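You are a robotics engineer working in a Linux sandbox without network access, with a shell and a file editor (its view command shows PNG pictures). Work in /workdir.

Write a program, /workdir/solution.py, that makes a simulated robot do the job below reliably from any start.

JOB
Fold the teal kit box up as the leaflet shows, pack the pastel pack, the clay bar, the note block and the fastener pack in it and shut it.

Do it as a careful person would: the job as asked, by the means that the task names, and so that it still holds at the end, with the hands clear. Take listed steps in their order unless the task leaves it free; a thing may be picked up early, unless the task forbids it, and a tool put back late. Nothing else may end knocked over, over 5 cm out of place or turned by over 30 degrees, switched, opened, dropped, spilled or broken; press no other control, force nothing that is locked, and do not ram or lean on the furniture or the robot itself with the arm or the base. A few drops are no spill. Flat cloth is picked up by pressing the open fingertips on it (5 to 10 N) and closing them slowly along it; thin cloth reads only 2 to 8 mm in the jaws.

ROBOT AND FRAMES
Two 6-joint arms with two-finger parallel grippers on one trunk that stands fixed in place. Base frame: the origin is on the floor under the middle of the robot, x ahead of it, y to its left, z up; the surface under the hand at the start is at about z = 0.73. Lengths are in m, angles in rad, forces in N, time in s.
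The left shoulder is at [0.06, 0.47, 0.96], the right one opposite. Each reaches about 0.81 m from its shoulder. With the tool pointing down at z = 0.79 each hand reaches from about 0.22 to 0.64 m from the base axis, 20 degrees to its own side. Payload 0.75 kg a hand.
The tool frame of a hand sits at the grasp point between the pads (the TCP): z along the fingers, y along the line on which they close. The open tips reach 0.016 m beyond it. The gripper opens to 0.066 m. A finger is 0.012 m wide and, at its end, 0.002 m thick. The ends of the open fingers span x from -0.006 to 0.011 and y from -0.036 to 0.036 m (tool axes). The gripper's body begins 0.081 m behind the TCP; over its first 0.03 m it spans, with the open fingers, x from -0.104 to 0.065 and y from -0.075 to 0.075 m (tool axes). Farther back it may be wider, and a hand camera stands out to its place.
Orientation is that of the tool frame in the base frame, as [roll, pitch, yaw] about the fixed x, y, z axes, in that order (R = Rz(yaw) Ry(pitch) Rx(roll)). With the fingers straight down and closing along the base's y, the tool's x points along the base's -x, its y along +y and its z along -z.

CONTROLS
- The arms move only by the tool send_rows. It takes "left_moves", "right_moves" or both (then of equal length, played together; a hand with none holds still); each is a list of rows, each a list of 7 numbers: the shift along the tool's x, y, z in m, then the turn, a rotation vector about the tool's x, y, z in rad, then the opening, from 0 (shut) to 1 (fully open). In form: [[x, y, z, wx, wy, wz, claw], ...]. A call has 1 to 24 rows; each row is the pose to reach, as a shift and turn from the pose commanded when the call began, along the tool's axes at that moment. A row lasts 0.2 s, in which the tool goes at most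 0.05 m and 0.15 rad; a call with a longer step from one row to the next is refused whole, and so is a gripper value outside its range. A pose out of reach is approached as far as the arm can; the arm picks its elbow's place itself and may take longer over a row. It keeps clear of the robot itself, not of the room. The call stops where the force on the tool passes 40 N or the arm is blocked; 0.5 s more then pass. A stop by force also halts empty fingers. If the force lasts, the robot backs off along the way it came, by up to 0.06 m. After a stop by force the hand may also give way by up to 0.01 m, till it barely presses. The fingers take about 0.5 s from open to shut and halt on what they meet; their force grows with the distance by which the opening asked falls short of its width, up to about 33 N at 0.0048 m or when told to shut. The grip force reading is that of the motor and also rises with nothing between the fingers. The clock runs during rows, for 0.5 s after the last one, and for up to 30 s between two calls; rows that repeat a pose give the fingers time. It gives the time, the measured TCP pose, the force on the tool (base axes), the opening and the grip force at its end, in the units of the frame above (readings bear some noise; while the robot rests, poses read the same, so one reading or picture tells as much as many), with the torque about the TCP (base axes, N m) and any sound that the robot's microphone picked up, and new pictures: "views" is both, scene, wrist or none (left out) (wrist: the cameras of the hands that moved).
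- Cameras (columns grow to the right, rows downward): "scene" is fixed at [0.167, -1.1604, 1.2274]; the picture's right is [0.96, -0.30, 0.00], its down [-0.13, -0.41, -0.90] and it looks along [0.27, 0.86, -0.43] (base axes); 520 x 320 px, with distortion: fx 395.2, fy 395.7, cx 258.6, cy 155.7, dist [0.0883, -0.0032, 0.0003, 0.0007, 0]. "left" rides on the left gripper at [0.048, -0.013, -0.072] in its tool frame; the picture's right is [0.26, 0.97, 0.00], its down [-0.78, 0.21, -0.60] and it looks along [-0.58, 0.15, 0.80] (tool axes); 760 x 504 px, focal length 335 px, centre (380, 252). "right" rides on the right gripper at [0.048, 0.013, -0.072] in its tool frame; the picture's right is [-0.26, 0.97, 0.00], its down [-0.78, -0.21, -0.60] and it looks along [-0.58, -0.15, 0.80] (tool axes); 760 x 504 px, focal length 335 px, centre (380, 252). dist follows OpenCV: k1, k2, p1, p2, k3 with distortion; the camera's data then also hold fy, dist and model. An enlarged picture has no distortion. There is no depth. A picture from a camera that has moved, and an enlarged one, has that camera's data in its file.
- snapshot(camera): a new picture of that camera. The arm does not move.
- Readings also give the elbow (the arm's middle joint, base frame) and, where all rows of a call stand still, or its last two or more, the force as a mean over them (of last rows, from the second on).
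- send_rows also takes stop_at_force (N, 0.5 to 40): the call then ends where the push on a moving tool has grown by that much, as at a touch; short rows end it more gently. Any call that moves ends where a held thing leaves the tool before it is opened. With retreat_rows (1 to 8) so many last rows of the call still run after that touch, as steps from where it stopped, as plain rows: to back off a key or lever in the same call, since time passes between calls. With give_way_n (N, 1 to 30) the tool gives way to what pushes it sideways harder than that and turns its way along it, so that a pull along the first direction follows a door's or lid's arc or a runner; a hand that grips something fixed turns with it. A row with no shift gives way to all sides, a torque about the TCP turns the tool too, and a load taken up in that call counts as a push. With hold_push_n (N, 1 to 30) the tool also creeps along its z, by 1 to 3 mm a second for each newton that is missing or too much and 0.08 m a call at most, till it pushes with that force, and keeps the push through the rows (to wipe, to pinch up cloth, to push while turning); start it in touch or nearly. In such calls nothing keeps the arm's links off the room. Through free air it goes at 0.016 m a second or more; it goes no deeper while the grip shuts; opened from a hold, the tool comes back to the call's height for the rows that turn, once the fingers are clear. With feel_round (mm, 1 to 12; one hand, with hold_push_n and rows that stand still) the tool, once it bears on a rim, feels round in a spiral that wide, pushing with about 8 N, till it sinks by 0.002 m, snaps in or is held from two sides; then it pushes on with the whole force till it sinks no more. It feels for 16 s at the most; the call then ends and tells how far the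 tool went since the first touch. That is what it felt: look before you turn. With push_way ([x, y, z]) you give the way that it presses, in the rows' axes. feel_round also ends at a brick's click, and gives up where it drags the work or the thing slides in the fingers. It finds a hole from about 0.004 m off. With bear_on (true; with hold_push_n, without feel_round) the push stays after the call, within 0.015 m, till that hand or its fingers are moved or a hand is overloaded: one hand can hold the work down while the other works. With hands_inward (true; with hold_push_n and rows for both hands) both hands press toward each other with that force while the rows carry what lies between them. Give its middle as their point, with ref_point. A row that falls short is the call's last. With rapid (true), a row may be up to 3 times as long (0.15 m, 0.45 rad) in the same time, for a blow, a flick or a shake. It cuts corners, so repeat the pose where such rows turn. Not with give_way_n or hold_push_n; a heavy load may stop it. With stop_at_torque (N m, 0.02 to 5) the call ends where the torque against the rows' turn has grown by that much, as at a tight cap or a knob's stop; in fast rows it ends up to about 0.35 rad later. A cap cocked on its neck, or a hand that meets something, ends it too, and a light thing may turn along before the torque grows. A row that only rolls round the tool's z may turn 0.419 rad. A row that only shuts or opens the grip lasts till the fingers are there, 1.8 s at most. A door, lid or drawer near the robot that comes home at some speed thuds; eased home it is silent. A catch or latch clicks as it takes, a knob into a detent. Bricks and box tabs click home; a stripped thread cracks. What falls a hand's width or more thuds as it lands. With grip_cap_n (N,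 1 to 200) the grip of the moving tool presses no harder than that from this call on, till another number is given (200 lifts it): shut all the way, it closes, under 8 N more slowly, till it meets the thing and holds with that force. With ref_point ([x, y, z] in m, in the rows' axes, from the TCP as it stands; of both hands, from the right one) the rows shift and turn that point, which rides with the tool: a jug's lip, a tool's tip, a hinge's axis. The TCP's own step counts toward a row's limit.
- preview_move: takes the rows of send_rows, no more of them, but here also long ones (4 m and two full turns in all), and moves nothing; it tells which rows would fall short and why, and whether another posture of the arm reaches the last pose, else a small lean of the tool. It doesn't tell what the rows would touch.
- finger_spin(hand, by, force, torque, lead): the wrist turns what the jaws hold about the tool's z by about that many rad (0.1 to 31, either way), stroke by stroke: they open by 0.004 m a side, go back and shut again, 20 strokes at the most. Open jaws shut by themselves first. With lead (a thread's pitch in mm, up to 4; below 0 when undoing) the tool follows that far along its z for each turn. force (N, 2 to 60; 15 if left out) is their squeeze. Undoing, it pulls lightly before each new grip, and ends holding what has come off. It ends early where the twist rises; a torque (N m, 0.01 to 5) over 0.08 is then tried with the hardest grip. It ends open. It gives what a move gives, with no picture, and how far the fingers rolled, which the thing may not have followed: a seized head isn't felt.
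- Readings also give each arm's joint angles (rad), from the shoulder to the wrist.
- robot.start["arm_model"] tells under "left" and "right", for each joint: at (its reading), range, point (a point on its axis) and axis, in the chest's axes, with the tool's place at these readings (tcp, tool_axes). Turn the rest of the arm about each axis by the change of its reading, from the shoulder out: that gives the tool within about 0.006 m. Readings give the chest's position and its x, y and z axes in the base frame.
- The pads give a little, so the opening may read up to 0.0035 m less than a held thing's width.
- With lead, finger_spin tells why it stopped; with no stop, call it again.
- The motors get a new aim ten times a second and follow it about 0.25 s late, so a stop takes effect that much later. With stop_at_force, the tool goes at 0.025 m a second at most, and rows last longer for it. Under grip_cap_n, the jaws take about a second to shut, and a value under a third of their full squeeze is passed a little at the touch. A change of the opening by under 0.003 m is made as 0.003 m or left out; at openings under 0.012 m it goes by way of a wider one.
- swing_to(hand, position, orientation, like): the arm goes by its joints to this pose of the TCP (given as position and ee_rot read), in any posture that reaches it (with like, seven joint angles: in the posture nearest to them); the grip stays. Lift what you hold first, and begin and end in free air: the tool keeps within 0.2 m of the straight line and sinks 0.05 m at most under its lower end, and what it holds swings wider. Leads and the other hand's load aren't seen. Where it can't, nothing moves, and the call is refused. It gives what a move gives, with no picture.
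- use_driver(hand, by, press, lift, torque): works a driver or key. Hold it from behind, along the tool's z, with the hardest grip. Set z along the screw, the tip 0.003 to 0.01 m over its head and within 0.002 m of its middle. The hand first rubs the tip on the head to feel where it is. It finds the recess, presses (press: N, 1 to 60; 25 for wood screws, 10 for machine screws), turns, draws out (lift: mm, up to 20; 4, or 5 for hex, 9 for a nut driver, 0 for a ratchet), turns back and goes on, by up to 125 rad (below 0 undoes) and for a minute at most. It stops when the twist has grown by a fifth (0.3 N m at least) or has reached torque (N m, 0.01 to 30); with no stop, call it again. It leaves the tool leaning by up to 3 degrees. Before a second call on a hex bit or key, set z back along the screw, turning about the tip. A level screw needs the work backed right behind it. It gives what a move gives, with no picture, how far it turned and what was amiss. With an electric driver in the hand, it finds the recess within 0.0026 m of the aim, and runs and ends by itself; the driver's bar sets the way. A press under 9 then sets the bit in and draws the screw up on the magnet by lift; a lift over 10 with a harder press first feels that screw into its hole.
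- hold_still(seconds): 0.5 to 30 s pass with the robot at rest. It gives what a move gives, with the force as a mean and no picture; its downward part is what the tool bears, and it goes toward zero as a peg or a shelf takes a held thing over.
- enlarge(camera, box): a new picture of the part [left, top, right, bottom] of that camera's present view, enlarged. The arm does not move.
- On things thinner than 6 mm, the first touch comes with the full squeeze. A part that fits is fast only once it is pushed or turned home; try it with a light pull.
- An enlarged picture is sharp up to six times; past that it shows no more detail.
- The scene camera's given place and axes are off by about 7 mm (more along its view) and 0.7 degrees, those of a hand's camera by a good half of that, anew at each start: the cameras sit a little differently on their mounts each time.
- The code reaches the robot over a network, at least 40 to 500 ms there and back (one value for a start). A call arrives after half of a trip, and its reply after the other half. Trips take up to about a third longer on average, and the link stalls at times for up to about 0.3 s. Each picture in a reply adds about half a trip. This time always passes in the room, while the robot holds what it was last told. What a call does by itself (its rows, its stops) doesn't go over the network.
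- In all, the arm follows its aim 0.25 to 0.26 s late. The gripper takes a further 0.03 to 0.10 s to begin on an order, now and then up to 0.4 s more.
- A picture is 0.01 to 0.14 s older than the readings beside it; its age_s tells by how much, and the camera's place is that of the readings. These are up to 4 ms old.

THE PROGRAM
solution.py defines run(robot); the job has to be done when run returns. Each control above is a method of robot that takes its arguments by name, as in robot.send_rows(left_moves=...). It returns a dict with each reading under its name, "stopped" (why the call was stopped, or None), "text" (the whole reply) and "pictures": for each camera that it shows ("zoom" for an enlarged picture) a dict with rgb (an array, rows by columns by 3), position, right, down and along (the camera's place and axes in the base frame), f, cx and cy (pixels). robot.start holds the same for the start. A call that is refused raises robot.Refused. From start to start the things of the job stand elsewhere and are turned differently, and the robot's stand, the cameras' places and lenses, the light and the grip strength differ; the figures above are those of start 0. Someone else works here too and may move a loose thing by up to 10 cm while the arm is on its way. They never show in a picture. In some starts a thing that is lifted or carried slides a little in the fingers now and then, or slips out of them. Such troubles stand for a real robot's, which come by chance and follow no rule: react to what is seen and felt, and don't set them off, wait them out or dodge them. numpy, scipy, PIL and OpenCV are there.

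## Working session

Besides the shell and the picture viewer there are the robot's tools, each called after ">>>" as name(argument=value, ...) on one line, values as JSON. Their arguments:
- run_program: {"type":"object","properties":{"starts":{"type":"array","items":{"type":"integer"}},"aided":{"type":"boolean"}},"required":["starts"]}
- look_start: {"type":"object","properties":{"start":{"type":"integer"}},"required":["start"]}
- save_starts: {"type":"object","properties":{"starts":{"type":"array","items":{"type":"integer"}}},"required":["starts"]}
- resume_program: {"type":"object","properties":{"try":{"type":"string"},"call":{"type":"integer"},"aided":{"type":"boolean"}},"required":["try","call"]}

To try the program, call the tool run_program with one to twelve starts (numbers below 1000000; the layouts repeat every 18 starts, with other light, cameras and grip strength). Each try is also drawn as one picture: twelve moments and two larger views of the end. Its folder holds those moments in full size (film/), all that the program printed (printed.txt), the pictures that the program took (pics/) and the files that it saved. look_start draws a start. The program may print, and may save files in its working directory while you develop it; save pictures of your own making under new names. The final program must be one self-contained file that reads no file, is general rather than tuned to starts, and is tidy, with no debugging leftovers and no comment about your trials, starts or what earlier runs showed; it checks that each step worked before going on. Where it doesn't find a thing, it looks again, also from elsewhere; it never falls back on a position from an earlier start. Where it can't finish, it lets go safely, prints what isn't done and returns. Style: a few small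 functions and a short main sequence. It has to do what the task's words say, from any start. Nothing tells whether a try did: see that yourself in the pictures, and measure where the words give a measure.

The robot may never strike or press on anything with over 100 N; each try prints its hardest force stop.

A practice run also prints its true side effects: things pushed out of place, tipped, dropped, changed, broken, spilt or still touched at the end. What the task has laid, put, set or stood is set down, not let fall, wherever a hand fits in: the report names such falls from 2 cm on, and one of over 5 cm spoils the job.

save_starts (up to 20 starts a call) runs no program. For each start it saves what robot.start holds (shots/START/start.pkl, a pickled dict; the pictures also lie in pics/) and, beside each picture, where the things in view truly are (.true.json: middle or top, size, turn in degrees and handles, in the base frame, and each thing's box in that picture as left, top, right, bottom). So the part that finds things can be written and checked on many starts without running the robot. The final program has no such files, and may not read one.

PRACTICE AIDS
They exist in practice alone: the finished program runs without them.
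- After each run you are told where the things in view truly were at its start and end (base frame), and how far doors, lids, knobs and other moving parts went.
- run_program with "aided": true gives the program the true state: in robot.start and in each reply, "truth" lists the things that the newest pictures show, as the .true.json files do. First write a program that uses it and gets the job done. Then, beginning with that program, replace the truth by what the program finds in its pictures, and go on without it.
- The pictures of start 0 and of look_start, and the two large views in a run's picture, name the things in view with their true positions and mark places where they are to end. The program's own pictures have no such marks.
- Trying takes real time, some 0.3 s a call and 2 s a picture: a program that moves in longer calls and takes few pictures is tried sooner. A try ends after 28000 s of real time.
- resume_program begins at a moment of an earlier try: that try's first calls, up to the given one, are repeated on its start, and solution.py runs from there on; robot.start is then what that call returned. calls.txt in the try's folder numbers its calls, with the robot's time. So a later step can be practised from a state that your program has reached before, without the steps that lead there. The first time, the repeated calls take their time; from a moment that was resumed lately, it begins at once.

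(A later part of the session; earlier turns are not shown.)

```bash
cd /workdir; cat src/50_fold.py
```

```text
# ---------------------------------------------------------------- folding

def heading(deg):
    return vec(cos(deg), sin(deg), 0)


def by_finger(box, point, toward, lean, gap, push=(0, 0, 0), tilt=0):
    """The pose in which the finger on the side `toward` has its tip at the point; the jaws open along that heading."""
    R = Rx(tilt) @ axes(toward, lean, toward + 90 * np.sign(sin(-135 - toward)))
    y = R[:, 1] * np.sign(R[:, 1] @ heading(toward))
    return box.pose(vec(*point) - y * gap / 2, R, gap, push)


def raised(pose, height):
    return pose._replace(p=pose.p + (0, 0, height), push=np.zeros(3))


def pressing(box, u, v, toward, lean, camera, force=16):
    return box.pose((u, v, CARD + 1), axes(toward, lean, camera), 1.5, (0, 0, -force))


def hold_down(hands, arm, pose):
    """Pins the card to the table with the shut fingers."""
    hands.swing(arm, raised(pose, 110))
    hands.line(arm, raised(pose, 8))
    hands.line(arm, pose, speed=3)


def let_go(hands, arm):
    pose = arm.pose
    hands.line(arm, raised(pose, 6), speed=3)
    hands.line(arm, raised(backed(pose, 50), 70))


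class Arc:
    """The arc on which a panel turns up from the table: where its crease is, which way it lies, how far it reaches."""

    def __init__(self, box, crease, toward, reach, moment, slant=0, tilt=0):
        self.box, self.crease, self.toward, self.reach = box, vec(*crease, CARD / 2), toward, reach
        self.lift, self.slant, self.tilt = moment / reach, slant, tilt

    def along(self, angle):
        return heading(self.toward) * cos(angle) + (0, 0, sin(angle))

    def pose(self, angle, depth, lean, gap, push=(0, 0, 0), clear=0):
        """The outer finger against the panel's edge, with its tip `depth` beyond it, or `clear` farther out."""
        edge = self.crease + self.reach * self.along(angle) - CARD / 2 * self.along(angle + 90)
        tip = edge - depth * self.along(max(angle, 85 - lean)) + clear * heading(self.toward)
        return by_finger(self.box, tip, self.toward + self.slant, lean, gap, push, self.tilt)

    def turn_up(self, hands, arm, rest, angle, leans, gap):
        """Presses a fingertip on the edge and lifts it by friction until the tip is under it and turns it on."""
        first = min(15, self.reach * sin(rest))

        def pose(a, clear=0):
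            depth = np.interp(a, (rest + 25, rest + 55), (first, 15 if first > 2 else first))
            press = (3 + 2.3 * self.lift) * np.interp(a, (25, 75), (1 - first / 30, 0 if first > 2 else 1))
            lift = self.lift * np.interp(a, (rest, rest + 14, 60, 90), (0, 1, 1, 1.4))
            press = max(press, 11 * (a == 0))
            push = lift * self.along(a + 90) - press * (self.along(a) + sin(self.slant) * heading(self.toward + 90))
            return self.pose(a, depth, np.interp(a, (rest + 20, angle), leans), gap, push * (not clear), clear)

        start, down = pose(rest, 5 + first / 4), vec(0, 0, -3 * (first < 15))
        hands.swing(arm, backed(start, 70))
        hands.line(arm, backed(start, 7))
        hands.settle(arm)
        hands.line(arm, start._replace(push=down), speed=2)
        hands.line(arm, pose(rest)._replace(push=pose(rest).push + down), speed=1.5)
        REP(hands, self.box, 'preload')
        hands.line(arm, *[pose(a) for a in np.linspace(rest + np.degrees(8 / self.reach), angle, int((angle - rest) / 11) + 1)], speed=16)
        REP(hands, self.box, 'turned', 'scene')
        return pose


def fold_side(hands, box, s):
    pusher, holder = (hands.left, hands.right)[::s]
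    hold_down(hands, holder, pressing(box, 10, 0, -90, 25, 180) if s > 0 else pressing(box, 10, 35, 100, 40, 190))
    arc, rest = Arc(box, (-15, 81.5 * s), 90 * s, 43.1, 200), box.folds.get(("side", s), 0)
    if rest < 4:
        back = [arc.turn_up(hands, pusher, 0, 42, (9, 9), 56)(38, 16)]
    else:
        pose = arc.turn_up(hands, pusher, rest, 145, (14, 37), 36)
        hands.settle(pusher, 2)
        hands.robot.hold_still(seconds=12)
        back = [pose(a, 1) for a in (125, 110, 95, 80)] + [pose(70, 8)]
    hands.line(pusher, *back, raised(back[-1], 70), speed=12)
    let_go(hands, holder)


def on_panel(box, name, point, fingers, camera, gap):
    """The pose that straddles a panel; the point and the directions of fingers and camera are those on the flat blank."""
    R, t = box.frames()[name]
    z = unit((*fingers, 0))
    y = unit(np.cross(z, (*camera, 0)))
    return Pose(t + R @ vec(*point, 0), R @ np.array([np.cross(y, z), y, z]).T, gap)


def backed(pose, distance):
    return pose._replace(p=pose.p - distance * pose.R[:, 2], push=np.zeros(3))


def pinch(hands, arm, pose):
    """Comes down over the card with the jaws as open as in the pose, and shuts them on it."""
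    hands.swing(arm, backed(pose, 80))
    hands.line(arm, backed(pose, 35))
    hands.settle(arm)
    hands.line(arm, pose, speed=10)
    hands.stay(arm, 0, 3)


def release(hands, arm, gap):
    hands.stay(arm, gap, 2)
    hands.line(arm, backed(arm.pose, 80))


def ear_grip(box, end, s, angle, gap):
    name = ("front ear" if end < 0 else "back ear", s)
    return on_panel(box.folded({name: angle}), name, (end * 102, s * 106), (0.17 * end, -s), (end * s, 0), gap)


def fold_ear(hands, box, end, s):
    """Twists a front (end = -1) or back (end = 1) ear well past square, so that it stays turned in."""
    arm, rest = hands.right, box.folds.get(("front ear" if end < 0 else "back ear", s), 0)
    pinch(hands, arm, ear_grip(box, end, s, rest, 26))
    REP(hands, box, 'pinched', 'scene')
    hands.line(arm, *[ear_grip(box, end, s, a, 0) for a in np.linspace(rest, 149, 12)])
    REP(hands, box, 'twisted', 'scene')
    hands.robot.hold_still(seconds=12)
    hands.line(arm, *[ear_grip(box, end, s, a, 0) for a in np.linspace(149, 90, 6)])
    release(hands, arm, 22)
    REP(hands, box, 'released', 'scene')


def carry(hands, box, x, y):
    """Slides the box by its right side to a place, square to the robot."""
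    def grip(f, gap):
        moved = Box(box.x + f * (x - box.x), box.y + f * (y - box.y), (1 - f) * box.yaw, box.z, box.folds)
        return on_panel(moved, ("side", -1), (0, -104), (0, 1), (-1, 0), gap)

    pinch(hands, hands.right, grip(0, 26))
    hands.line(hands.right, grip(0.5, 0), grip(1, 0), speed=12)
    release(hands, hands.right, 22)
    return Box(x, y, 0, box.z, box.folds)


def chord(box, name, point, crease, toward):
    """Length and slope of the line from a crease on the table to a point of the blank."""
    R, t = box.frames()[name]
    d = box.local(t + R @ vec(*point, 0)) - vec(*crease, CARD / 2)
    return np.hypot(d @ heading(toward), d[2]), np.degrees(np.arctan2(d[2], d @ heading(toward)))


def on_inner_wall(box, folds, radius, finger, lean, gap, force=0, clear=0):
    """The near (180) or the far (0) fingertip on the inner wall's outer face, `radius` from its crease."""
    R, t = box.folded(dict(zip(("front", "top", "inner"), folds))).frames()["inner"]
    point, normal = box.local(t + R @ vec(-116.3 - radius, -42, -CARD / 2 - clear)), box.R.T @ R[:, 2]
    return by_finger(box, point, finger, lean if finger else -lean, gap, force * normal, 16)


def tipped(box, pose, u, angle):
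    """The pose after the box has been tipped forward (backward if negative) about its crease at u."""
    R, crease = box.R @ Ry(angle) @ box.R.T, box.origin + box.R @ vec(u, 0, CARD / 2)
    return pose._replace(p=crease + R @ (pose.p - crease), R=R @ pose.R)


def crease_front(hands, box):
    """Pins the front wall and tips the box's body up over it, so that the wall stands off the table afterwards."""
    hold_down(hands, hands.left, pressing(box, -82, -15, 130, 33, 175))
    grip = on_panel(box, ("side", -1), (35, -104), (-0.36, 1), (-1, 0), 24)
    pinch(hands, hands.right, grip)
    arc = [tipped(box, grip._replace(gap=0), -66.5, -a) for a in np.linspace(0, 54, 7)]
    hands.line(hands.right, *arc, speed=12)
    REP(hands, box, 'tipped', 'scene')
    hands.robot.hold_still(seconds=10)
    hands.line(hands.right, *arc[:3:-1], speed=12)
    let_go(hands, hands.left)
    hands.line(hands.right, *arc[3::-1], speed=12)
    release(hands, hands.right, grip.gap)


def raise_front(hands, box):
    reach, rest = chord(box, "inner", (-157, 0), (-66.5, 0), 180)
    pose = Arc(box, (-66.5, -42), 180, reach, 260, tilt=16).turn_up(hands, hands.right, rest, 98, (2, 15), OPEN)
    back = [pose(85, 1), pose(70, 1), pose(55, 1), pose(45, 6)]
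    hands.line(hands.right, *back, raised(back[-1], 50), speed=12)


def roll_front(hands, box):
    arm = hands.right
    start = on_inner_wall(box, (47, 0, 0), 33, 0, 14, 2, 0, 20)
    hands.swing(arm, raised(start, 50))
    hands.line(arm, start)
    hands.settle(arm)
    hands.line(arm, on_inner_wall(box, (47, 0, 0), 33, 0, 14, 2, 0, 6), speed=5)
    for folds, push, gap, clear in (((70, 3, 3), (2, 0, 0), 20, 2), ((89, 10, 10), (3, 0, -1), 50, 0), ((89, 30, 13), (3, 0, -4), 60, 0), ((88, 50, 13), (1, 0, -6), 60, 0), ((87, 67, 13), (0, 0, -7), 60, 0), ((87, 84, 13), (-1, 0, -7), 60, 0), ((88, 96, 17), (-2, 0, -7), 60, 0)):
        hands.insist(arm, on_inner_wall(box, folds, 34, 0, 18, gap, 0, clear)._replace(push=vec(*push)), speed=6)
        REP(hands, box, str(folds), 'right')
    for folds, lean, r in (((90, 96, 30), 12, 37), ((90, 96, 44), 5, 41), ((90, 96, 56), -3, 43)):
        far = box.local(on_inner_wall(box, folds, r, 0, 0, 0).p)
        pose = on_inner_wall(box, folds, r, 0, lean, (far[0] + 68) / cos(lean) + 3)
        hands.insist(arm, pose._replace(push=vec(0, 0, -9)), speed=5)
    hands.insist(arm, box.pose((-62, -42, 7), box.R.T @ pose.R, 0), speed=3)
    hands.stay(arm, 0, 4)
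    REP(hands, box, 'squeezed', 'right')


def crease_back(hands, box):
    """Tips the box's body backward by its front wall, so that the back wall and the lid stand off the table afterwards."""
    grip = box.pose((-63, -42, 26), axes(0, 0, -90), 32)
    pinch(hands, hands.right, grip)
    arc = [tipped(box, grip._replace(gap=0, push=vec(0, 0, -2)), 66.5, a) for a in np.linspace(0, 54, 7)]
    hands.line(hands.right, *arc, speed=12)
    REP(hands, box, 'tipped', 'scene')
    hands.robot.hold_still(seconds=10)
    hands.line(hands.right, *arc[::-1], speed=12)
    release(hands, hands.right, grip.gap)


def on_floor(box, s):
    """The pose in which the left (s = 1) or the right (s = -1) hand pins the floor, clear of the upright lid."""
    return pressing(box, -15, 12 * s, 100 * s, 32, 90 * s, 20)


def at_wing(box, s, angle, along, radius, swing, lean, behind, clear=0):
    """The front fingertip on a wing's outer face, `radius` from its crease; the other one `behind` the lid."""
    R, t = box.frames()["lid"]
    off = CARD / 2 + clear + 2.3 * max(0, cos(angle))
    v, n = radius * cos(angle) + off * sin(angle), radius * sin(angle) - off * cos(angle)
    tool = axes(s * (90 - swing), lean, s * (90 - swing))
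    back = tool[:, 1] * np.sign(tool[0, 1])
    gap = max(0, n + CARD / 2 + behind) / cos(swing)
    return box.pose(box.local(t + R @ vec(along, s * (77.1 + v), n)) + back * gap / 2, tool, gap)
```

```bash
cd /workdir; cat src/30_vision.py src/40_survey.py src/45_track.py
```

```text
# ---------------------------------------------------------------- pictures

Camera = namedtuple("Camera", "t R f centre")
MOUNTS = {s: (vec(48.3, -12.8 * s, -72.4), Rotation.from_matrix(
    [[0.256 * s, -0.7756, -0.577], [0.9667, 0.2055 * s, 0.1526 * s], [0, -0.5969, 0.8023]]).as_matrix()) for s in (1, -1)}


def project(cam, points):
    q = (points - cam.t) @ cam.R
    return q[..., :2] / np.maximum(q[..., 2:], 1e-3) * cam.f + cam.centre


def onto_level(cam, pixels, z):
    rays = np.c_[(pixels - cam.centre) / cam.f, np.ones(len(pixels))] @ cam.R.T
    return cam.t + rays * ((z - cam.t[2]) / np.minimum(rays[:, 2:], -1e-3))


def sample(image, pixels, how=cv2.INTER_LINEAR):
    q = (pixels - 0.5).astype(np.float32).reshape(len(pixels), -1, 2)
    return cv2.remap(image, q[..., 0], q[..., 1], how)


def draw(cam, shape, solids):
    """The mask that these convex solids cover."""
    mask = np.zeros(shape[:2], np.uint8)
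    for corners in solids:
        depth = (corners - cam.t) @ cam.R[:, 2] - 10
        near, far = depth < 0, depth >= 0
        if far.any():
            f = (depth[far, None] / (depth[far, None] - depth[None, near]))[..., None]
            cut = corners[far, None] * (1 - f) + corners[None, near] * f
            pixels = project(cam, np.vstack([corners[far], cut.reshape(-1, 3)]))
            cv2.fillConvexPoly(mask, cv2.convexHull(np.round((pixels - 0.5) * 8).astype(np.int32)), 1, shift=3)
    return mask


def tealness(rgb):
    cold = (rgb[..., 1] + rgb[..., 2]) / 2
    return (cold - rgb[..., 0]) / (cold + rgb[..., 0] + 8)


class View:
    """One picture of a hand's camera, with the arm's readings at that moment."""

    def __init__(self, hands, arm):
        picture = hands.robot.snapshot(camera=arm.name)["pictures"][arm.name]
        self.arm, self.q, self.width = arm, arm.q, arm.width
        self.rgb = cv2.GaussianBlur(picture["rgb"].astype(np.float32), (0, 0), 0.8)
        self.f, self.centre = picture["f"], vec(picture["cx"], picture["cy"])

    def mounted(self, mount):
        """The camera in the frame of the TCP."""
        t, R = MOUNTS[self.arm.side]
        return Camera(t + mount[:3], rotv(mount[3:] / 1000) @ R, self.f, self.centre)

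    def camera(self, offset=None, mount=None):
        cam = self.mounted(self.arm.mount if mount is None else mount)
        p, R = self.arm.chain(self.q + (self.arm.offset if offset is None else offset) / 1000)[:2]
        return cam._replace(t=p + R @ (cam.t - TIP), R=R @ cam.R)


def nudged(cam, x):
    return cam._replace(t=cam.t + x[:3], R=rotv(x[3:6] / 1000) @ cam.R)


def steepest(level, allowed, reach):
    """For profiles sampled every half pixel from -reach-5 to reach+5: where the best allowed rise is, or nan."""
    i = np.arange(10, level.shape[1] - 10)
    at = i / 2 - reach - 5
    before, rise, after = (level[:, i + d + 1] - level[:, i + d - 1] for d in (-1, 0, 1))
    score = np.where(allowed(i) & (rise >= before) & (rise >= after), rise / (level[:, i + 6] + 1), 0)
    best = (np.arange(len(level)), (score * np.exp(-0.5 * (at / reach) ** 2)).argmax(1))
    fine = 0.25 * (before - after)[best] / np.minimum((before - 2 * rise + after)[best], -1e-6)
    return np.where(score[best] > 0.05, at[best[1]] + fine, np.nan)


def profiles(image, pixels, normals, reach):
    return sample(image, pixels[:, None] + normals[:, None] * np.arange(-reach - 5, reach + 5.1, 0.5)[:, None])


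def across(cam, points, directions):
    """Pixels of the points, and unit normals there to lines in these directions."""
    pixels = project(cam, points)
    d = project(cam, points + 0.1 * directions) - pixels
    return pixels, d[:, ::-1] * (1, -1) / (np.linalg.norm(d, axis=1)[:, None] + 1e-9)


def finger_edges(width):
    """Points, directions and sides of the fingers' outline as the hand's camera sees it, in the frame of the TCP."""
    rows = []
    for s in (1, -1):
        y = width / 2 + 0.14
        rows += [(8.27 + 0.206 * d, s * (y + 2.3 + 0.425 * d), 15.6 - d, 0.206, 0.425 * s, -1, s) for d in np.linspace(2, 26, 14)]
        rows += [(x, s * y, 15.6, 1, 0, 0, s) for x in np.linspace(0, 6.8, 8)]
        rows += [(-1.5 - 0.347 * d, s * (y + 0.094 * d), 15.6 - d, -0.347, 0.094 * s, -1, s) for d in np.linspace(2, 50, 18)]
    rows = np.array(rows)
    return rows[:, :3], rows[:, 3:6], rows[:, 6]


def match_fingers(views, mount, reach):
    """Finds the open fingers' outline in the mean of the views; gives the residuals as a function of the mount."""
    view, bright = views[0], np.mean([v.rgb.max(2) for v in views], 0)
    points, directions, side = finger_edges(view.width)
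    cam = view.mounted(mount)
    pixels, normals = across(cam, points, directions)
    inside = project(cam, np.c_[side * 0 + 4, side * (view.width / 2 + 2), side * 0])
    normals *= np.sign(np.sum((pixels - inside) * normals, 1))[:, None]
    level = profiles(bright, pixels, normals, reach)
    shift = steepest(level, lambda i: level[:, i + 5] > 1.5 * level[:, i - 5] + 8, reach)
    ok = np.isfinite(shift)
    target = np.sum(pixels * normals, 1)[ok] + shift[ok]
    return lambda m: np.sum(project(view.mounted(m), points[ok]) * normals[ok], 1) - target


def outline(cam, shape, box):
    """The box's outer edge in a picture: panel numbers, points on the blank and outward normals in the picture."""
    panel, flat = RIM[:, 0].astype(int), np.c_[RIM[:, 1:3], np.zeros(len(RIM))]
    middle = box.place(panel, flat)
    pixels, normals = across(cam, middle, box.place(panel, flat + np.c_[RIM[:, 3:], flat[:, 2]]) - middle)
    upper = np.sign(np.sum((project(cam, box.place(panel, flat + (0, 0, 1))) - pixels) * normals, 1))
    mask, found = draw(cam, shape, box.solids()), []
    for s in (1, -1):
        points = np.c_[flat[:, :2], s * upper * CARD / 2]
        pixels = project(cam, box.place(panel, points))
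        covered = sample(mask, pixels[:, None] + s * normals[:, None] * vec(-2, 2, 4, 6)[:, None], cv2.INTER_NEAREST)
        ok = ((covered == (1, 0, 0, 0)).all(1) & ((middle - cam.t) @ cam.R[:, 2] > 25)
              & (pixels > 8).all(1) & (pixels < vec(shape[1], shape[0]) - 8).all(1))
        found.append((panel[ok], points[ok], s * normals[ok]))
    return [np.concatenate(part) for part in zip(*found)]


def match_box(view, cam, box, reach):
    """Finds the edge between teal card and lighter ground; gives the residuals as a function of camera and box."""
    panel, points, normals = outline(cam, view.rgb.shape, box)
    if not len(panel):
        return lambda c, b: np.zeros(0)
    pixels = project(cam, box.place(panel, points))
    colours = profiles(view.rgb, pixels, normals, reach)
    red, teal = colours[..., 0], tealness(colours)
    shift = steepest(red, lambda i: ((np.maximum(teal[:, i - 6], teal[:, i - 10]) > 0.17) & (teal[:, i + 6] < 0.12)
                                     & (red[:, i + 4] > 1.6 * red[:, i - 4]) & (red[:, i + 6] > 45)), reach)
    ok = np.isfinite(shift)
    target = np.sum(pixels * normals, 1)[ok] + shift[ok]
    return lambda c, b: np.sum(project(c, b.place(panel[ok], points[ok])) * normals[ok], 1) - target


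def register(view, box):
    """Matches one view of the flat blank, with the camera's pose free; None if it does not fit."""
    start, x = view.camera(), np.zeros(6)
    for reach in (40, 30, 20, 12, 6, 3):
        match = match_box(view, nudged(start, x), box, reach)
        x, _, r = gauss_newton(lambda y: match(nudged(start, y), box), x, vec(12, 12, 8, 50, 50, 50), 0, reach / 4, 4)
    return match if (np.abs(r) < 1).sum() > max(50, 0.6 * len(r)) else None


def calibrate(hands, views, box):
    """Fits joint offsets, camera mounts and the blank's place to the views; gives the blank."""
    arms = (hands.left, hands.right)
    fingers = {}
    for arm in arms:
        own = [v for v in views if v.arm is arm]
        for reach in (25, 14, 8, 4, 3):
            fingers[arm] = match_fingers(own, arm.mount, reach)
            arm.mount = gauss_newton(fingers[arm], arm.mount, vec(3, 3, 3, 5, 5, 5), 0, reach / 4)[0]
    matches = [(v, m) for v in views if (m := register(v, box))]
    if min(sum(v.arm is arm for v, _ in matches) for arm in arms) < 3:
        raise Failed("the blank is not seen well enough")

    def residual(x):
        part = {arm: x[4 + 12 * i:16 + 12 * i] for i, arm in enumerate(arms)}
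        return np.concatenate([m(v.camera(*np.split(part[v.arm], 2)), Box(*x[:4])) for v, m in matches]
                              + [3 * fingers[arm](part[arm][6:]) for arm in arms])

    mean = np.r_[box.x, box.y, box.yaw, box.z, np.zeros(24)]
    sigma = np.r_[20, 20, 5, 3, np.tile([15, 10, 10, 40, 40, 40, 3, 3, 3, 5, 5, 5], 2)]
    x = mean + np.r_[np.zeros(10), hands.left.mount, np.zeros(6), hands.right.mount]
    for scale in (20, 4, 1.5):
        x, _, r = gauss_newton(residual, x, sigma, mean, scale, 2)
    hands.left.offset, hands.left.mount, hands.right.offset, hands.right.mount = np.split(x[4:], 4)
    DEBUG("calibrated", len(matches), len(views), np.median(np.abs(r)), x.round(1))
    return Box(*x[:4])


# ---------------------------------------------------------------- finding the blank

def axes(toward, lean, camera):
    """Tool axes: the wrist leans by `lean` to the heading `toward`, the camera's side faces the heading `camera`."""
    return Rz(toward) @ Ry(lean) @ Rz(camera - toward - 180) @ DOWN


def looking_at(point, R, distance):
    """The pose with these axes from which the camera sees the point past the open fingers."""
    return Pose(point - R @ (unit((-0.3, 0, 0.95)) * distance + vec(48, 0, -72) - TIP), R, OPEN)


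def park(hands, arm):
    hands.swing(arm, Pose(vec(290, 370 * arm.side, 1040), axes(0, 0, 180), OPEN))


def survey(hands, box):
    """Takes views of the blank from many postures of both arms, and calibrates on them."""
    views = []
    looks = {hands.right: ((0, 15, 180, 290), (-90, 20, 120, 250), (-90, 25, -110, 230), (180, 10, -150, 200),
                           (90, 15, 170, 220), (-150, 30, 150, 230), (0, 25, -140, 260)),
             hands.left: ((90, 25, 180, 290), (60, 35, 110, 250), (110, 35, -150, 230), (130, 35, 150, 210),
                          (90, 45, 90, 230), (45, 35, 170, 250), (100, 30, 60, 280))}
    for arm, other in ((hands.right, hands.left), (hands.left, hands.right)):
        park(hands, other)
        for toward, lean, camera, distance in looks[arm]:
            for toward_arm in range(0, 200, 20):
                target = box.origin + box.R @ vec(30, 0, 0) + vec(0, toward_arm * arm.side, 0)
                pose = looking_at(target, axes(toward, lean, camera), distance)
                q = arm.solve(pose.p, pose.R)
                if q is not None and q[2] > 0.55:
                    hands.swing(arm, pose)
                    hands.stay(arm)
                    views.append(View(hands, arm))
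                    break
    return calibrate(hands, views, box)


# ---------------------------------------------------------------- following the box

def card_map(view):
    """At a quarter of the size: +1 on teal card, -1 on light ground, 0 where something dark hides both."""
    rgb = cv2.resize(view.rgb, None, fx=0.25, fy=0.25, interpolation=cv2.INTER_AREA)
    teal = tealness(rgb)
    card = (teal > 0.2) & (np.abs(rgb[..., 1] - rgb[..., 2]) < 0.25 * rgb.max(2))
    return card.astype(float) - (~card & (rgb.max(2) > 70))


def overlap(maps, box):
    solids = box.solids()
    return sum(np.sum(draw(cam, card.shape, solids) * card) for cam, card in maps)


def search(views, box, loose):
    """Coarse place of the box and angles of the loose creases (name: range), by the area that it covers."""
    maps = [(c._replace(f=c.f / 4, centre=c.centre / 4), card_map(v)) for v in views for c in [v.camera()]]
    for step in (32, 16, 8, 4, 2):
        while True:
            moved = [Box(box.x + x, box.y + y, box.yaw + turned / 2, box.z, box.folds)
                     for x, y, turned in step * np.vstack([np.zeros(3), np.eye(3), -np.eye(3)])]
            best = int(np.argmax([overlap(maps, b) for b in moved]))
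            box = moved[best]
            if best == 0:
                break
        for name, (low, high) in loose.items() if step in (8, 2) else ():
            now = box.folds.get(name, 0)
            box = max((box.folded({name: a}) for a in [now, *np.arange(low, high + 1, 6)]),
                      key=lambda b: overlap(maps, b) - 0.15 * abs(b.folds[name] - now))
    return box


def fit(views, box, loose):
    """Fits the box's place and its creases to the views' edges; gives the box and how sure each angle is."""
    box = search(views, box, loose)
    names = [name for name in PANELS if name in loose or box.folds.get(name, 0)]
    cams = [v.camera() for v in views]

    def unpack(x):
        return (Box(x[0], x[1], x[2], box.z, dict(zip(names, x[3:]))),
                [nudged(cam, y) for cam, y in zip(cams, x[3 + len(names):].reshape(-1, 6))])

    x = mean = np.r_[box.x, box.y, box.yaw, [box.folds.get(name, 0) for name in names], np.zeros(6 * len(views))]
    sigma = np.r_[10, 10, 5, [12 if name in loose else 3 for name in names], np.tile([0.5] * 3 + [2] * 3, len(views))]
    for reach in (12, 6, 3):
        guess, seen_from = unpack(x)
        matches = [match_box(v, cam, guess, reach) for v, cam in zip(views, seen_from)]

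        def residual(y):
            b, c = unpack(y)
            return np.concatenate([match(cam, b) for match, cam in zip(matches, c)])

        x, covariance, r = gauss_newton(residual, x, sigma, mean, reach / 4, 2)
    found = unpack(x)[0]
    found.doubt = dict(zip(names, np.sqrt(np.diag(covariance))[3:]))
    found.support = int((np.abs(r) < 1).sum())
    DEBUG_FIT(views, box, loose, found, r)
    return found


def view_from(hands, arm, point, heading, slant=35, distance=300):
    """A view of the point from this heading, `slant` off the vertical."""
    for lean in (slant - 26, slant - 34, slant - 42):
        R = axes(heading, lean, heading)
        pose = Pose(point + Rz(heading) @ Ry(slant) @ vec(0, 0, distance) - R @ (MOUNTS[arm.side][0] - TIP), R, OPEN)
        q = arm.solve(pose.p, pose.R)
        if q is not None and q[2] > 0.45:
            break
    hands.swing(arm, pose)
    hands.stay(arm)
    return View(hands, arm)


def observe(hands, box, loose={}, centre=(0, 0, 0), headings=(-130, 155)):
    """Looks at the box with the right hand and gives it as it stands now."""
    point = box.origin + box.R @ vec(*centre)
    return fit([view_from(hands, hands.right, point, heading) for heading in headings], box, loose)
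```

```bash
cd /workdir; cat dev/debug.py dev/h.py; for f in e20 e22 e23 e24; do echo "#### $f"; cat dev/$f.py; done
```

```text
# ---- development only
import pickle, base64, time, re, zlib
np.set_printoptions(precision=1,suppress=True,linewidth=200)
def DEBUG(*a): print(*[round(float(x),2) if isinstance(x,(float,np.floating)) else x for x in a])
class Spy:
    def __init__(s,robot,n=0):
        s._r=robot; s.start=robot.start; s.Refused=robot.Refused; s.n=n; s.truth={}; s.last=robot.start; s._note(robot.start)
    def _note(s,r):
        for t in r.get('truth') or []: s.truth[t['name'].replace('teal kit box ','')]=dict(t,n=s.n)
        for l in r['text'].split('\n'):
            if not re.match(r'(clock|left_|right_|chest|left joints|right joints|stops so far|every row|taken)',l) and l.strip() and 'times; it has' not in l: print('   !',s.n,l[:95])
    def __getattr__(s,k):
        def f(**kw):
            r=getattr(s._r,k)(**kw); s.n+=1; s._note(r)
            if 'clock' in r: s.last=r
            return r
        return f
def short(n): return ''.join(w[0] for w in n.split()).upper() if n not in('lid','lid flap','front wall','back wall','wall top','inner wall') else n.split()[-1] if n in('lid flap','wall top') else n.split()[0]
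SEEN={}
def rep(H,box,tag,cam=None):
    S=H.robot
    if cam: S.snapshot(camera=cam)
    t=S.truth.get('teal kit box'); o=f"[{S.n}] {tag}: "
    o+=' '.join(f"{short(k)}={v['now']:.0f}"+('?' if v['n']<S.n else '') for k,v in sorted(S.truth.items()) if 'now' in v and abs(v["now"]-SEEN.get(k,0))>1.5)
    SEEN.update({k:v["now"] for k,v in S.truth.items() if "now" in v and abs(v["now"]-SEEN.get(k,0))>1.5})
    if t: o+=' box(%.0f %.0f %.0f y%.0f t%.0f)'%(*(np.array(t['centre'])*1000-box.origin),t['yaw']+90-box.yaw,t['tilt'])
    for a in (H.left,H.right):
        p=a.tip(a.q)[0]; e=box.R.T@(p-a.tip(a.goal)[0]); p=box.local(p)
        if p[2]<110: o+=' |%s %.0f %.0f %.0f e %.0f %.0f %.0f F %.0f %.0f %.0f w%.1f g%.0f'%(a.name[0],*p,*e,*(box.R.T@a.force),a.width,getattr(a,'grip',0))
    print(o)
def checkpoint(name,H,**st):
    r=H.robot; H.robot=None; H.heard=''
    open(f'ck_{name}.pkl','wb').write(pickle.dumps((r.n,H.left.__dict__,H.right.__dict__,{k:(v.__dict__ if isinstance(v,Box) else v) for k,v in st.items()}))); H.robot=r
    print('checkpoint',name,'at call',r.n)
def restore(robot):
    n,l,r,st=pickle.loads(base64.b64decode(CK)); H=Hands(Spy(robot,n)); H.left.__dict__.update(l); H.right.__dict__.update(r); FITS[0]=0
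    for a in (H.left,H.right): a.push=a.push+np.zeros(3)
    b=Box(0,0,0); b.__dict__.update(st['box']); st['box']=b
    return H,st
def true_box(S):
    t=S.truth['teal kit box']; return Box(t['centre'][0]*1000,t['centre'][1]*1000,t['yaw']+90)
def shot(H,box,arm,name):
    v=View(H,arm); im=np.ascontiguousarray(v.rgb.astype(np.uint8)); cam=v.camera()
    for c in box.solids():
        if ((c-cam.t)@cam.R[:,2]).min()>5: cv2.polylines(im,[np.round((project(cam,c[len(c)//2:])-.5)*8).astype(np.int32)],True,(255,60,60),1,cv2.LINE_AA,shift=3)
    cv2.imwrite(name+'.png',im[...,::-1]); return v
def zoom(H,box,p=(0,0,20),half=110):
    c=H.robot.start['pictures'].get('scene') if H.robot.start.get('pictures') and 'scene' in H.robot.start['pictures'] else None
    if c is None:
        if not hasattr(H,'_sc'): H._sc=H.robot.snapshot(camera='scene')['pictures']['scene']
        c=H._sc
    q=((box.origin+box.R@vec(*p))/1000-c['position'])@np.array([c['right'],c['down'],c['along']]).T
    x,y=q[:2]/q[2]*c['f']+(c['cx'],c['cy']); w=half/1000/q[2]*c['f']
    H.robot.enlarge(camera='scene',box=[int(max(0,x-w*1.6)),int(max(0,y-w)),int(min(520,x+w*1.6)),int(min(320,y+w))])
FITS=[0]
def overlay(v,box):
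    im=np.ascontiguousarray(v.rgb.astype(np.uint8)); cam=v.camera()
    for c in box.solids():
        if ((c-cam.t)@cam.R[:,2]).min()>5: cv2.polylines(im,[np.round((project(cam,(c[len(c)//2:]+c[:len(c)//2])/2)-.5)*8).astype(np.int32)],True,(255,60,60),1,cv2.LINE_AA,shift=3)
    return im
def pname(k): return k if isinstance(k,str) else short(('left ' if k[1]>0 else 'right ')+k[0].replace('wing','lid wing'))
def DEBUG_FIT(views,box,loose,found,r):
    FITS[0]+=1; n=FITS[0]
    print(f'  fit{n}: {found.x:.1f} {found.y:.1f} {found.yaw:.1f}',' '.join(f'{pname(k)}={a:.0f}~{found.doubt[k]:.0f}' for k,a in found.folds.items() if k in loose or abs(a)>2),f'n={found.support}/{len(r)}')
    if globals().get('OFFLINE'): return
    cv2.imwrite(f'fit{n:02d}.jpg',np.hstack([overlay(v,found) for v in views])[...,::-1])
    pickle.dump(([(cv2.imencode('.png',v.rgb.round().astype(np.uint8))[1],tuple(v.camera())) for v in views],box.__dict__,loose),open(f'fit{n:02d}.pkl','wb'))
LOG=[]
def DEBUG_LOG(H,r):
    for a in (H.left,H.right): LOG.append((a.name,a.q,a.refine(a.sent[0]+a.sent[1]@TIP,a.sent[1],a.q),a.goal,a.force,vec(*r[a.name+'_ft_torque'])))
    pickle.dump(LOG,open('log.pkl','wb'))
def shifted(pose,d): return pose._replace(p=pose.p+d)
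def now(H,k): return H.robot.truth[k]['now']
LOUD=[True]
def REP(H,box,tag,cam=None):
    if LOUD[0]: rep(H,box,tag,cam)
TN={'front':'front wall','top':'wall top','inner':'inner wall','back':'back wall','lid':'lid','flap':'lid flap'}
def tname(k): return TN.get(k) if isinstance(k,str) else ('left ' if k[1]>0 else 'right ')+k[0].replace('wing','lid wing')
def told(H,box,cam='scene'):
    if cam: H.robot.snapshot(camera=cam)
    T=H.robot.truth
    return box.folded({k:T[tname(k)]['now'] for k in PANELS if tname(k) in T and T[tname(k)]['n']>=H.robot.n-12})
def look(H,box,loose={},**k):
    park(H,H.left); box=observe(H,box,loose,**k); rep(H,box,'seen'); return box
#### e20
def run(robot):
    H,st=restore(robot); box=st['box']; L,Rr=H.left,H.right; LOUD[0]=False
    for s in (-1,1):
        for _ in range(3):
            if box.folds.get(('side',s),0)<76:
                fold_side(H,box,s); box=look(H,box,{('side',s):(0,100),('front ear',s):(-30,0),('back ear',s):(-30,0)}); park(H,Rr)
    checkpoint('side',H,box=box)
    hold_down(H,L,pressing(box,170,93,115,38,205,10))
    for s in (1,-1): fold_ear(H,box,-1,s)
    let_go(H,L); box=box.folded({('front ear',s):88 for s in (1,-1)})
    box=look(H,box); box=carry(H,box,375,-125); park(H,Rr)
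    checkpoint('ears',H,box=box)
    crease_front(H,box); box=look(H,box,{'front':(0,90)}); park(H,Rr)
    checkpoint('creased',H,box=box)
    hold_down(H,L,pressing(box,38,12,100,32,10)._replace(push=vec(-2,0,-21)))
    raise_front(H,box); LOUD[0]=True
    checkpoint('hooked',H,box=box)
    roll_front(H,box)
    checkpoint('squeezed',H,box=box)
    let_go(H,L)
    p=box.pose((-59,25,51),axes(90,35,90),1.5)
    H.swing(L,raised(backed(p,30),30)); H.line(L,raised(p,6)); H.settle(L)
    H.line(L,p._replace(push=vec(0,0,-10)),speed=3); H.stay(L); rep(H,box,f'press','left')
    for cap in (12,7):
        H.stay(Rr,0,6,grip_cap_n=cap); rep(H,box,f'cap{cap}','left')
    for f in (18,26):
        H.line(L,p._replace(push=vec(0,0,-f)),speed=3); H.stay(L); rep(H,box,f'press{f}','left')
    H.stay(Rr,30,3,grip_cap_n=200); rep(H,box,'open','left')
    H.line(L,raised(p,4),raised(backed(p,30),30)); rep(H,box,'off','left')
    release(H,Rr,30); rep(H,box,'free','right')
    checkpoint('rolled',H,box=box)
#### e22
def run(robot):
    H,st=restore(robot); box=st['box']; L,Rr=H.left,H.right; LOUD[0]=False
    box=Box(372.5,-125,0,box.z,{**box.folds,'front':89,'top':85,'inner':94})
    box=look(H,box); box=carry(H,box,310,-100); park(H,Rr)
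    hold_down(H,L,pressing(box,200,95,95,43,180,12))
    for s in (1,-1): fold_ear(H,box,1,s); rep(H,box,'ear','right')
    let_go(H,L); box=box.folded({('back ear',s):88 for s in (1,-1)})
    box=look(H,box); park(H,Rr)
    checkpoint('backears',H,box=box); LOUD[0]=True
    hold_down(H,L,pressing(box,-15,12,100,32,90,20))
    pose=Arc(box,(66.5,-93),0,153,260).turn_up(H,Rr,0,93,(5,5),OPEN)
    rep(H,box,'up','right'); zoom(H,box,(50,0,60),160)
    checkpoint('backup',H,box=box)
#### e23
def run(robot):
    H,st=restore(robot); box=st['box']; L,Rr=H.left,H.right
    crease_back(H,box)
    box=look(H,box,{'back':(0,60),'lid':(-10,20)},centre=(80,0,20)); park(H,Rr)
    checkpoint('pried',H,box=box)
    reach,rest=chord(box,('wing',-1),(218.7,-95),(66.5,0),0)
    hold_down(H,L,pressing(box,-15,12,100,32,90,20))
    pose=Arc(box,(66.5,-95),0,reach,200).turn_up(H,Rr,rest,100,(8,4),40); rep(H,box,'up','right')
    zoom(H,box,(50,0,60),160)
    checkpoint('backup',H,box=box)
#### e24
def run(robot):
    H,st=restore(robot); box=st['box']; L,Rr=H.left,H.right
    reach,rest=chord(box,('wing',-1),(218.7,-95),(66.5,0),0); arc=Arc(box,(66.5,-95),0,reach,200)
    back=[arc.pose(a,15,6,40,clear=c) for a,c in ((85,0),(70,0),(55,1),(42,8))]
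    H.line(Rr,*back,backed(back[-1],70),speed=12); let_go(H,L)
    box=look(H,box,{'back':(20,80),'lid':(-10,20)},centre=(80,0,40)); park(H,Rr)
    checkpoint('back',H,box=box)
    s=1; hold_down(H,Rr,on_floor(box,-s))
    start=at_wing(box,s,0,140,22,0,58,-99,18)
    H.swing(L,raised(backed(start,60),40)); H.line(L,backed(start,50)); H.settle(L); H.line(L,start,speed=10); rep(H,box,'start','scene')
    for b,l,a,al,r,sw,be in ((70,2,0,140,22,0,-99),(90,7,2,140,22,0,-99),(91,12,25,140,23,0,0),(91,9,50,146,22,12,6),(91,6,70,156,21,20,7),(89,2,90,162,21,20,5),(86,0,110,162,23,17,2),(86,0,130,162,25,10,0),(86,0,150,162,26,4,0)):
        H.line(L,at_wing(box.folded({'back':b,'lid':l}),s,a,al,r,sw,58,be),speed=6); H.robot.snapshot(camera='scene'); rep(H,box,f'{b} {l} {a}','left')
    checkpoint('wing',H,box=box)
```

```bash
cd /workdir; cat dev/clear.py dev/lib.py; echo; cat dev/c5.py; ls runs | tail -5; ls runs/050_start7 runs/050_start7/pics | head -50
```

```text
exec(open('/workdir/dev/lib.py').read())
from scipy.spatial import ConvexHull
import itertools
def _bx(x,y,z): return np.array(list(itertools.product(x,y,z)),float)
def hand_solids(pose):
    pr=lambda P,w: np.array([(x,y,-d) for x,d in P for y in (-w,w)],float)
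    S={'rail':_bx((-20,15),(-76,76),(-113,-90)),'cam':pr(((18,100),(18,105),(52,108),(62,96),(50,86)),22),
       'mount':pr(((-42,135),(-42,150),(-80,155),(-108,140),(-103,113),(-95,112)),32),'wrist':_bx((-42,20),(-35,35),(-230,-113))}
    for s in (1,-1):
        S['f+' if s>0 else 'f-']=np.array([(x,s*(pose.gap/2+y),-d) for d,xs,ys in ((0,(-4.9,4.9),(0,2.3)),(58,(-28,22),(4.5,27)),(90,(-22,15),(4.5,30))) for x in xs for y in ys])
    return {k:v@pose.R.T+pose.p for k,v in S.items()}
def cloud(c,step=2.5):
    h=ConvexHull(c); out=[]
    for i,j in {tuple(sorted(e)) for t in h.simplices for e in itertools.combinations(t,2)}:
        n=int(np.linalg.norm(c[i]-c[j])/step)+2; out.append(c[i]+np.linspace(0,1,n)[:,None]*(c[j]-c[i]))
    return np.vstack(out),np.unique(h.equations.round(6),axis=0)
def dist(a,b):
    return min((a[0]@b[1][:,:3].T+b[1][:,3]).max(1).min(),(b[0]@a[1][:,:3].T+a[1][:,3]).max(1).min())
def gaps(pose,box=None,other=None,limit=8):
    A={k:cloud(v) for k,v in hand_solids(pose).items()}; B={}
    if box: B.update({pname(k):cloud(v) for k,v in zip(PANELS,box.solids())})
    if other: B.update({'o.'+k:cloud(v) for k,v in hand_solids(other).items()})
    B['platform']=cloud(_bx((-100,180),(-600,600),(600,833)),10)
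    r={(a,b):dist(A[a],B[b]) for a in A for b in B}
    r.update({(a,'table'):A[a][0][:,2].min()-730 for a in A})
    return ' '.join(f'{a}/{b}={d:.0f}' for (a,b),d in sorted(r.items(),key=lambda t:t[1]) if d<(limit+12 if b[:2] in('o.','pl') else limit))
def render(items,name='m.png',centre=(380,-150,790),scale=1.1):
    """items: list of (box,[poses]); three orthographic views each"""
    rows=[]
    for box,poses in items:
        sol=[(v,(150,150,0)) for v in box.solids()]+[(v,c) for p,c in zip(poses,((60,60,220),(220,90,60),(60,160,60))) for v in hand_solids(p).values()]
        ims=[]
        for ax,up in (((0,-1,0),(1,0,0)),((1,0,0),(0,0,1)),((0,-1,0),(0,0,1))):
            im=np.full((380,500,3),255,np.uint8); M=np.array([ax,-vec(*up)]).T; dep=np.cross(ax,up)
            for v,c in sorted(sol,key=lambda s:(s[0]@dep).mean()):
                h=cv2.convexHull(np.round((v-centre)@M*scale+(250,190 if up[0] else 270)).astype(np.int32)); o=im.copy(); cv2.fillConvexPoly(o,h,c); im=cv2.addWeighted(o,.35,im,.65,0); cv2.polylines(im,[h],True,c,1,cv2.LINE_AA)
            ims.append(im)
        rows.append(np.hstack(ims))
    cv2.imwrite(name,np.vstack(rows))
_EQ={}
def local_eq(gap):
    if gap not in _EQ: _EQ[gap]={k:np.unique(ConvexHull(v).equations.round(6),axis=0) for k,v in hand_solids(Pose(np.zeros(3),np.eye(3),gap)).items()}
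    return _EQ[gap]
def clearance(pose,pts):
    q=(pts-pose.p)@pose.R
    return {k:(q@e[:,:3].T+e[:,3]).max(1).min() for k,e in local_eq(pose.gap).items()}
def box_pts(boxes,skip=('floor',),step=5):
    P=np.vstack([cloud(v,step)[0] for b in boxes for k,v in zip(PANELS,b.solids()) if k not in skip]); P=P[P[:,2]>737]
    return np.unique((P/2).round(),axis=0)*2
def hand_pts(poses): return np.unique((np.vstack([cloud(v,8)[0] for p in poses for v in hand_solids(p).values()])/4).round(),axis=0)*4
H=Hands(Fake(7)); L,Rr=H.left,H.right
def reach(arm,poses):
    """least elbow margin along the poses (None: unreachable)"""
    q=None; m=9
    for p in poses:
        q2=arm.solve(p.p,p.R,q)
        if q2 is None or (q is not None and np.abs(q2-q).max()>1.2): return None
        q=q2; m=min(m,q[2])
    return m
def span(arm,p): return np.linalg.norm(p.p-p.R@(TIP+vec(0,0,199.8))-arm.shoulder)
def arm_pts(arm,poses):
    out=[hand_pts(poses)]
    ring=np.array([(a,b,c) for a in(-1,0,1) for b in(-1,0,1) for c in(-1,0,1) if a or b or c]); ring=ring/np.linalg.norm(ring,axis=1)[:,None]*32
    for p in poses:
        q=arm.solve(p.p,p.R)
        if q is None: continue
        pts=arm.chain(q)[2]
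        out.append((pts[2]+np.linspace(0,1,12)[:,None,None]*(pts[4]-pts[2])+ring).reshape(-1,3))
    return np.vstack(out)
def room(P):
    """clearance of points from table, platform, easel keep-out"""
    return dict(table=P[:,2].min()-730,plat=np.maximum(P[:,0]-180,P[:,2]-833).min(),easel=np.max([P[:,1]+265,(390+.35*(P[:,2]-730)-P[:,0])*.94,P[:,2]-1000],0).min())
from scipy.spatial import cKDTree
def fmt(d,lim=99): return ' '.join(f'{k}={v:.0f}' for k,v in sorted(d.items(),key=lambda t:t[1]) if v<lim)
LOCKED={('side',1):89,('side',-1):89,('front ear',1):89,('front ear',-1):89,'front':89,'top':86,'inner':94}
import glob
for _f in sorted(glob.glob('/workdir/src/*.py'))+['/workdir/dev/debug.py']: exec(compile(open(_f).read(),_f,'exec'))
class Fake:
    def __init__(s,start): s.start=pickle.load(open(f'/workdir/shots/{start}/start.pkl','rb'))
def layout(s):
    import json
    t={}
    for c in ('scene','left','right'): t.update({x['name']:x for x in json.load(open(f'/workdir/shots/{s}/pics/000_{c}.true.json'))['things']})
    b=t['teal kit box']; return Box(b['centre'][0]*1000,b['centre'][1]*1000,b['yaw']+90),t

exec(open('/workdir/dev/clear.py').read())
F={**LOCKED,('back ear',1):89,('back ear',-1):89}
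for Y in (-80,-160):
  box=Box(310,Y,0,730,F)
  for z in (18,23):
    g=box.pose((63.5,-52,z),axes(0,0,-90),3)
    for A in (48,52,56):
      ps=[tipped(box,g,66.5,a) for a in np.linspace(0,A,7)]
      print(Y,z,A,reach(Rr,ps),fmt(room(hand_pts(ps))),gaps(ps[-1],Box(310,Y,0),limit=20))
print(gaps(g._replace(gap=26),box))
046_start7
047_start7
048_start7
049_start7
050_start7
runs/050_start7:
calls.txt
ck_back.pkl
ck_wing.pkl
film
film.png
fit01.jpg
fit01.pkl
log.pkl
pics
printed.txt
solution.py

runs/050_start7/pics:
437_zoom.json
437_zoom.png
445_right.json
445_right.png
448_right.json
448_right.png
457_scene.json
457_scene.png
459_scene.json
459_scene.png
460_left.json
460_left.png
462_scene.json
462_scene.png
463_left.json
463_left.png
465_scene.json
465_scene.png
466_left.json
466_left.png
468_scene.json
468_scene.png
469_left.json
469_left.png
471_scene.json
471_scene.png
472_left.json
472_left.png
474_scene.json
474_scene.png
475_left.json
475_left.png
477_scene.json
477_scene.png
478_left.json
478_left.png
```

View /workdir/start0/pics/000_scene.png

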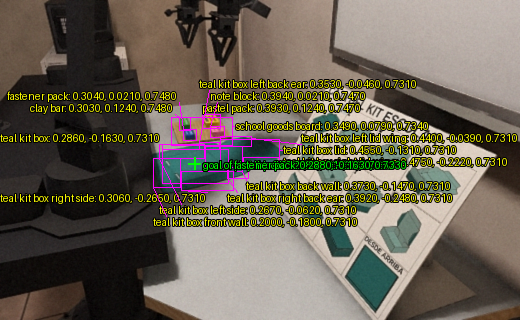

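View /workdir/runs/050_start7/film.png

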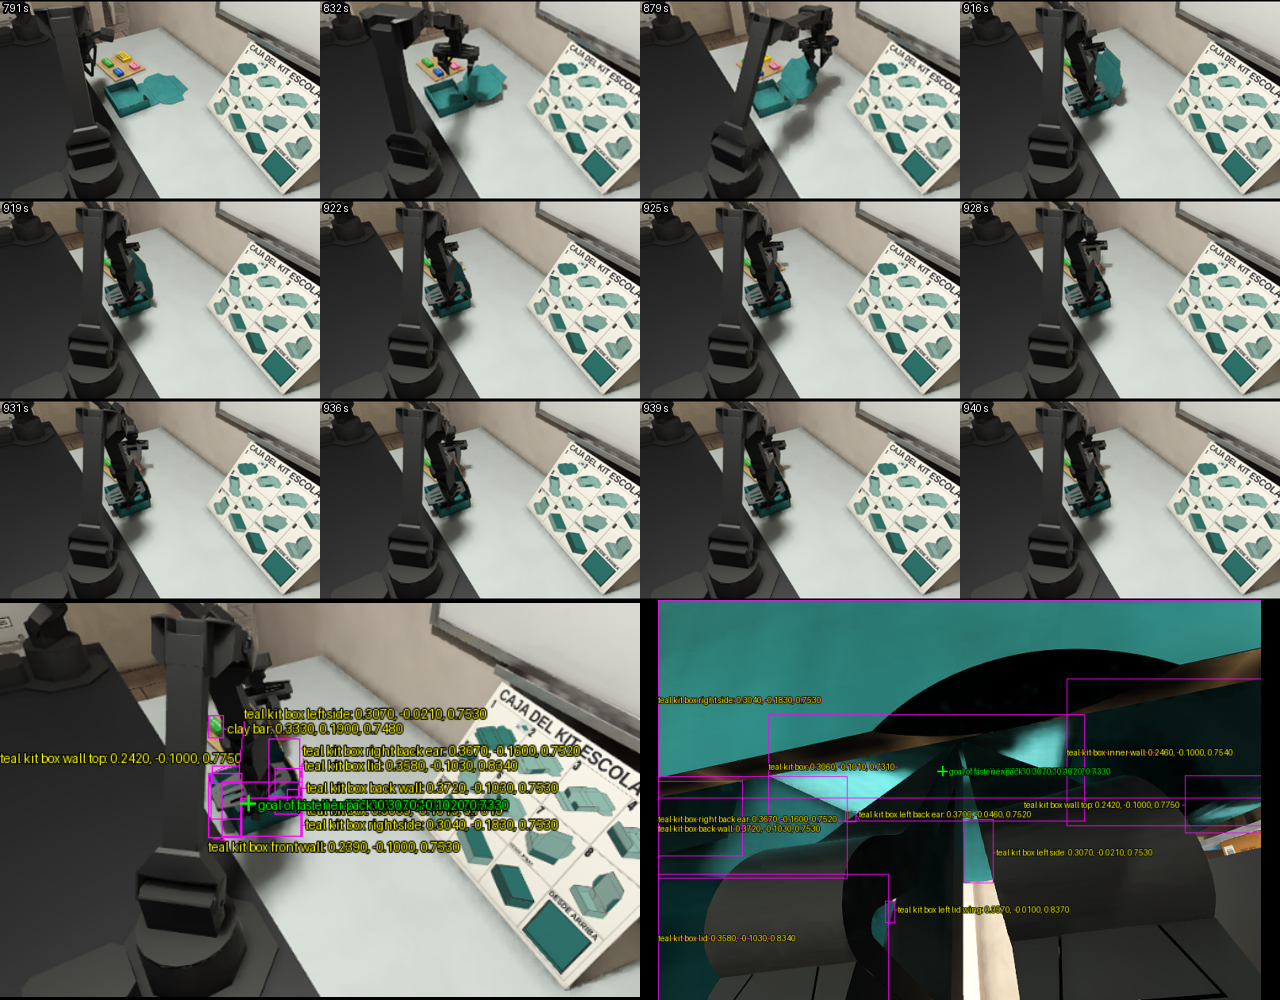

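```bash
cd /workdir; ls pics m*.png; cat runs/050_start7/printed.txt | tail -30
```

```text
m.png
m1.png

pics:
  fit1: 311.8 -101.6 -1.6 front=88~0 top=85~3 inner=94~3 back=40~2 lid=5~2 LS=93~1 LFE=88~3 LBE=90~3 RS=96~1 RFE=86~1 RBE=89~3 n=280/363
[389] seen: back=43 front=89 inner=95 LBE=89 LS=92 RBE=90? RFE=90 RS=91 top=84 box(-7 -2 -0 y-0 t0)
checkpoint back at call 390
[398] start: back=39 box(-6 -1 -0 y-0 t0) |l 142 104 34 e 5 5 -1 F -8 10 4 w0.0 g26 |r -16 -12 5 e -1 0 1 F -6 -9 30 w1.9 g0
[401] 70 2 0: back=72 box(-6 -1 -0 y-0 t0) |l 100 104 62 e 5 5 -8 F 8 -4 -8 w0.0 g26 |r -16 -12 5 e -1 0 1 F -4 -9 30 w1.9 g0
[404] 90 7 2: back=89 LLW=2 lid=3 box(-6 -1 -0 y-0 t0) |l 71 106 67 e 6 7 -8 F 8 -5 -9 w0.0 g26 |r -16 -11 5 e -1 1 1 F -4 -8 30 w1.9 g0
[407] 91 12 25: LLW=6 lid=7 box(-6 -0 -0 y-0 t0) |l 67 108 69 e 11 9 -4 F 10 -3 -7 w7.7 g0 |r -16 -11 5 e -1 1 1 F -4 -6 29 w1.9 g0
[410] 91 9 50: LLW=9 lid=12 box(-6 -0 -0 y-0 t0) |l 70 99 78 e 14 8 0 F -3 6 3 w22.1 g0 |r -16 -11 5 e -1 1 1 F -5 -6 29 w1.9 g0
[413] 91 6 70: LLW=5 box(-6 -0 -0 y1 t0) |l 72 90 89 e 17 9 0 F -0 4 2 w29.8 g0 |r -16 -11 5 e -1 1 1 F -4 -7 27 w1.9 g0
[416] 89 2 90: LLW=3 box(-6 -0 -0 y1 t0) |l 71 81 96 e 12 7 -1 F -5 7 2 w29.8 g0 |r -16 -11 5 e -1 1 1 F -4 -6 28 w1.9 g0
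[419] 86 0 110:  box(-6 -0 -0 y1 t0) |l 72 71 97 e 8 4 -1 F 8 -4 -5 w26.6 g0 |r -16 -11 5 e -1 1 1 F -4 -5 27 w1.9 g0
[422] 86 0 130: LLW=5 box(-6 -0 -0 y1 t0) |l 74 65 98 e 10 5 0 F 9 -5 -4 w21.4 g0 |r -16 -11 5 e -1 1 1 F -3 -6 28 w1.9 g0
[425] 86 0 150:  box(-6 1 -0 y1 t0) |l 76 60 98 e 10 6 0 F 9 -4 -4 w14.7 g0 |r -16 -11 5 e -1 1 1 F -4 -6 26 w1.9 g0
checkpoint wing at call 425
```

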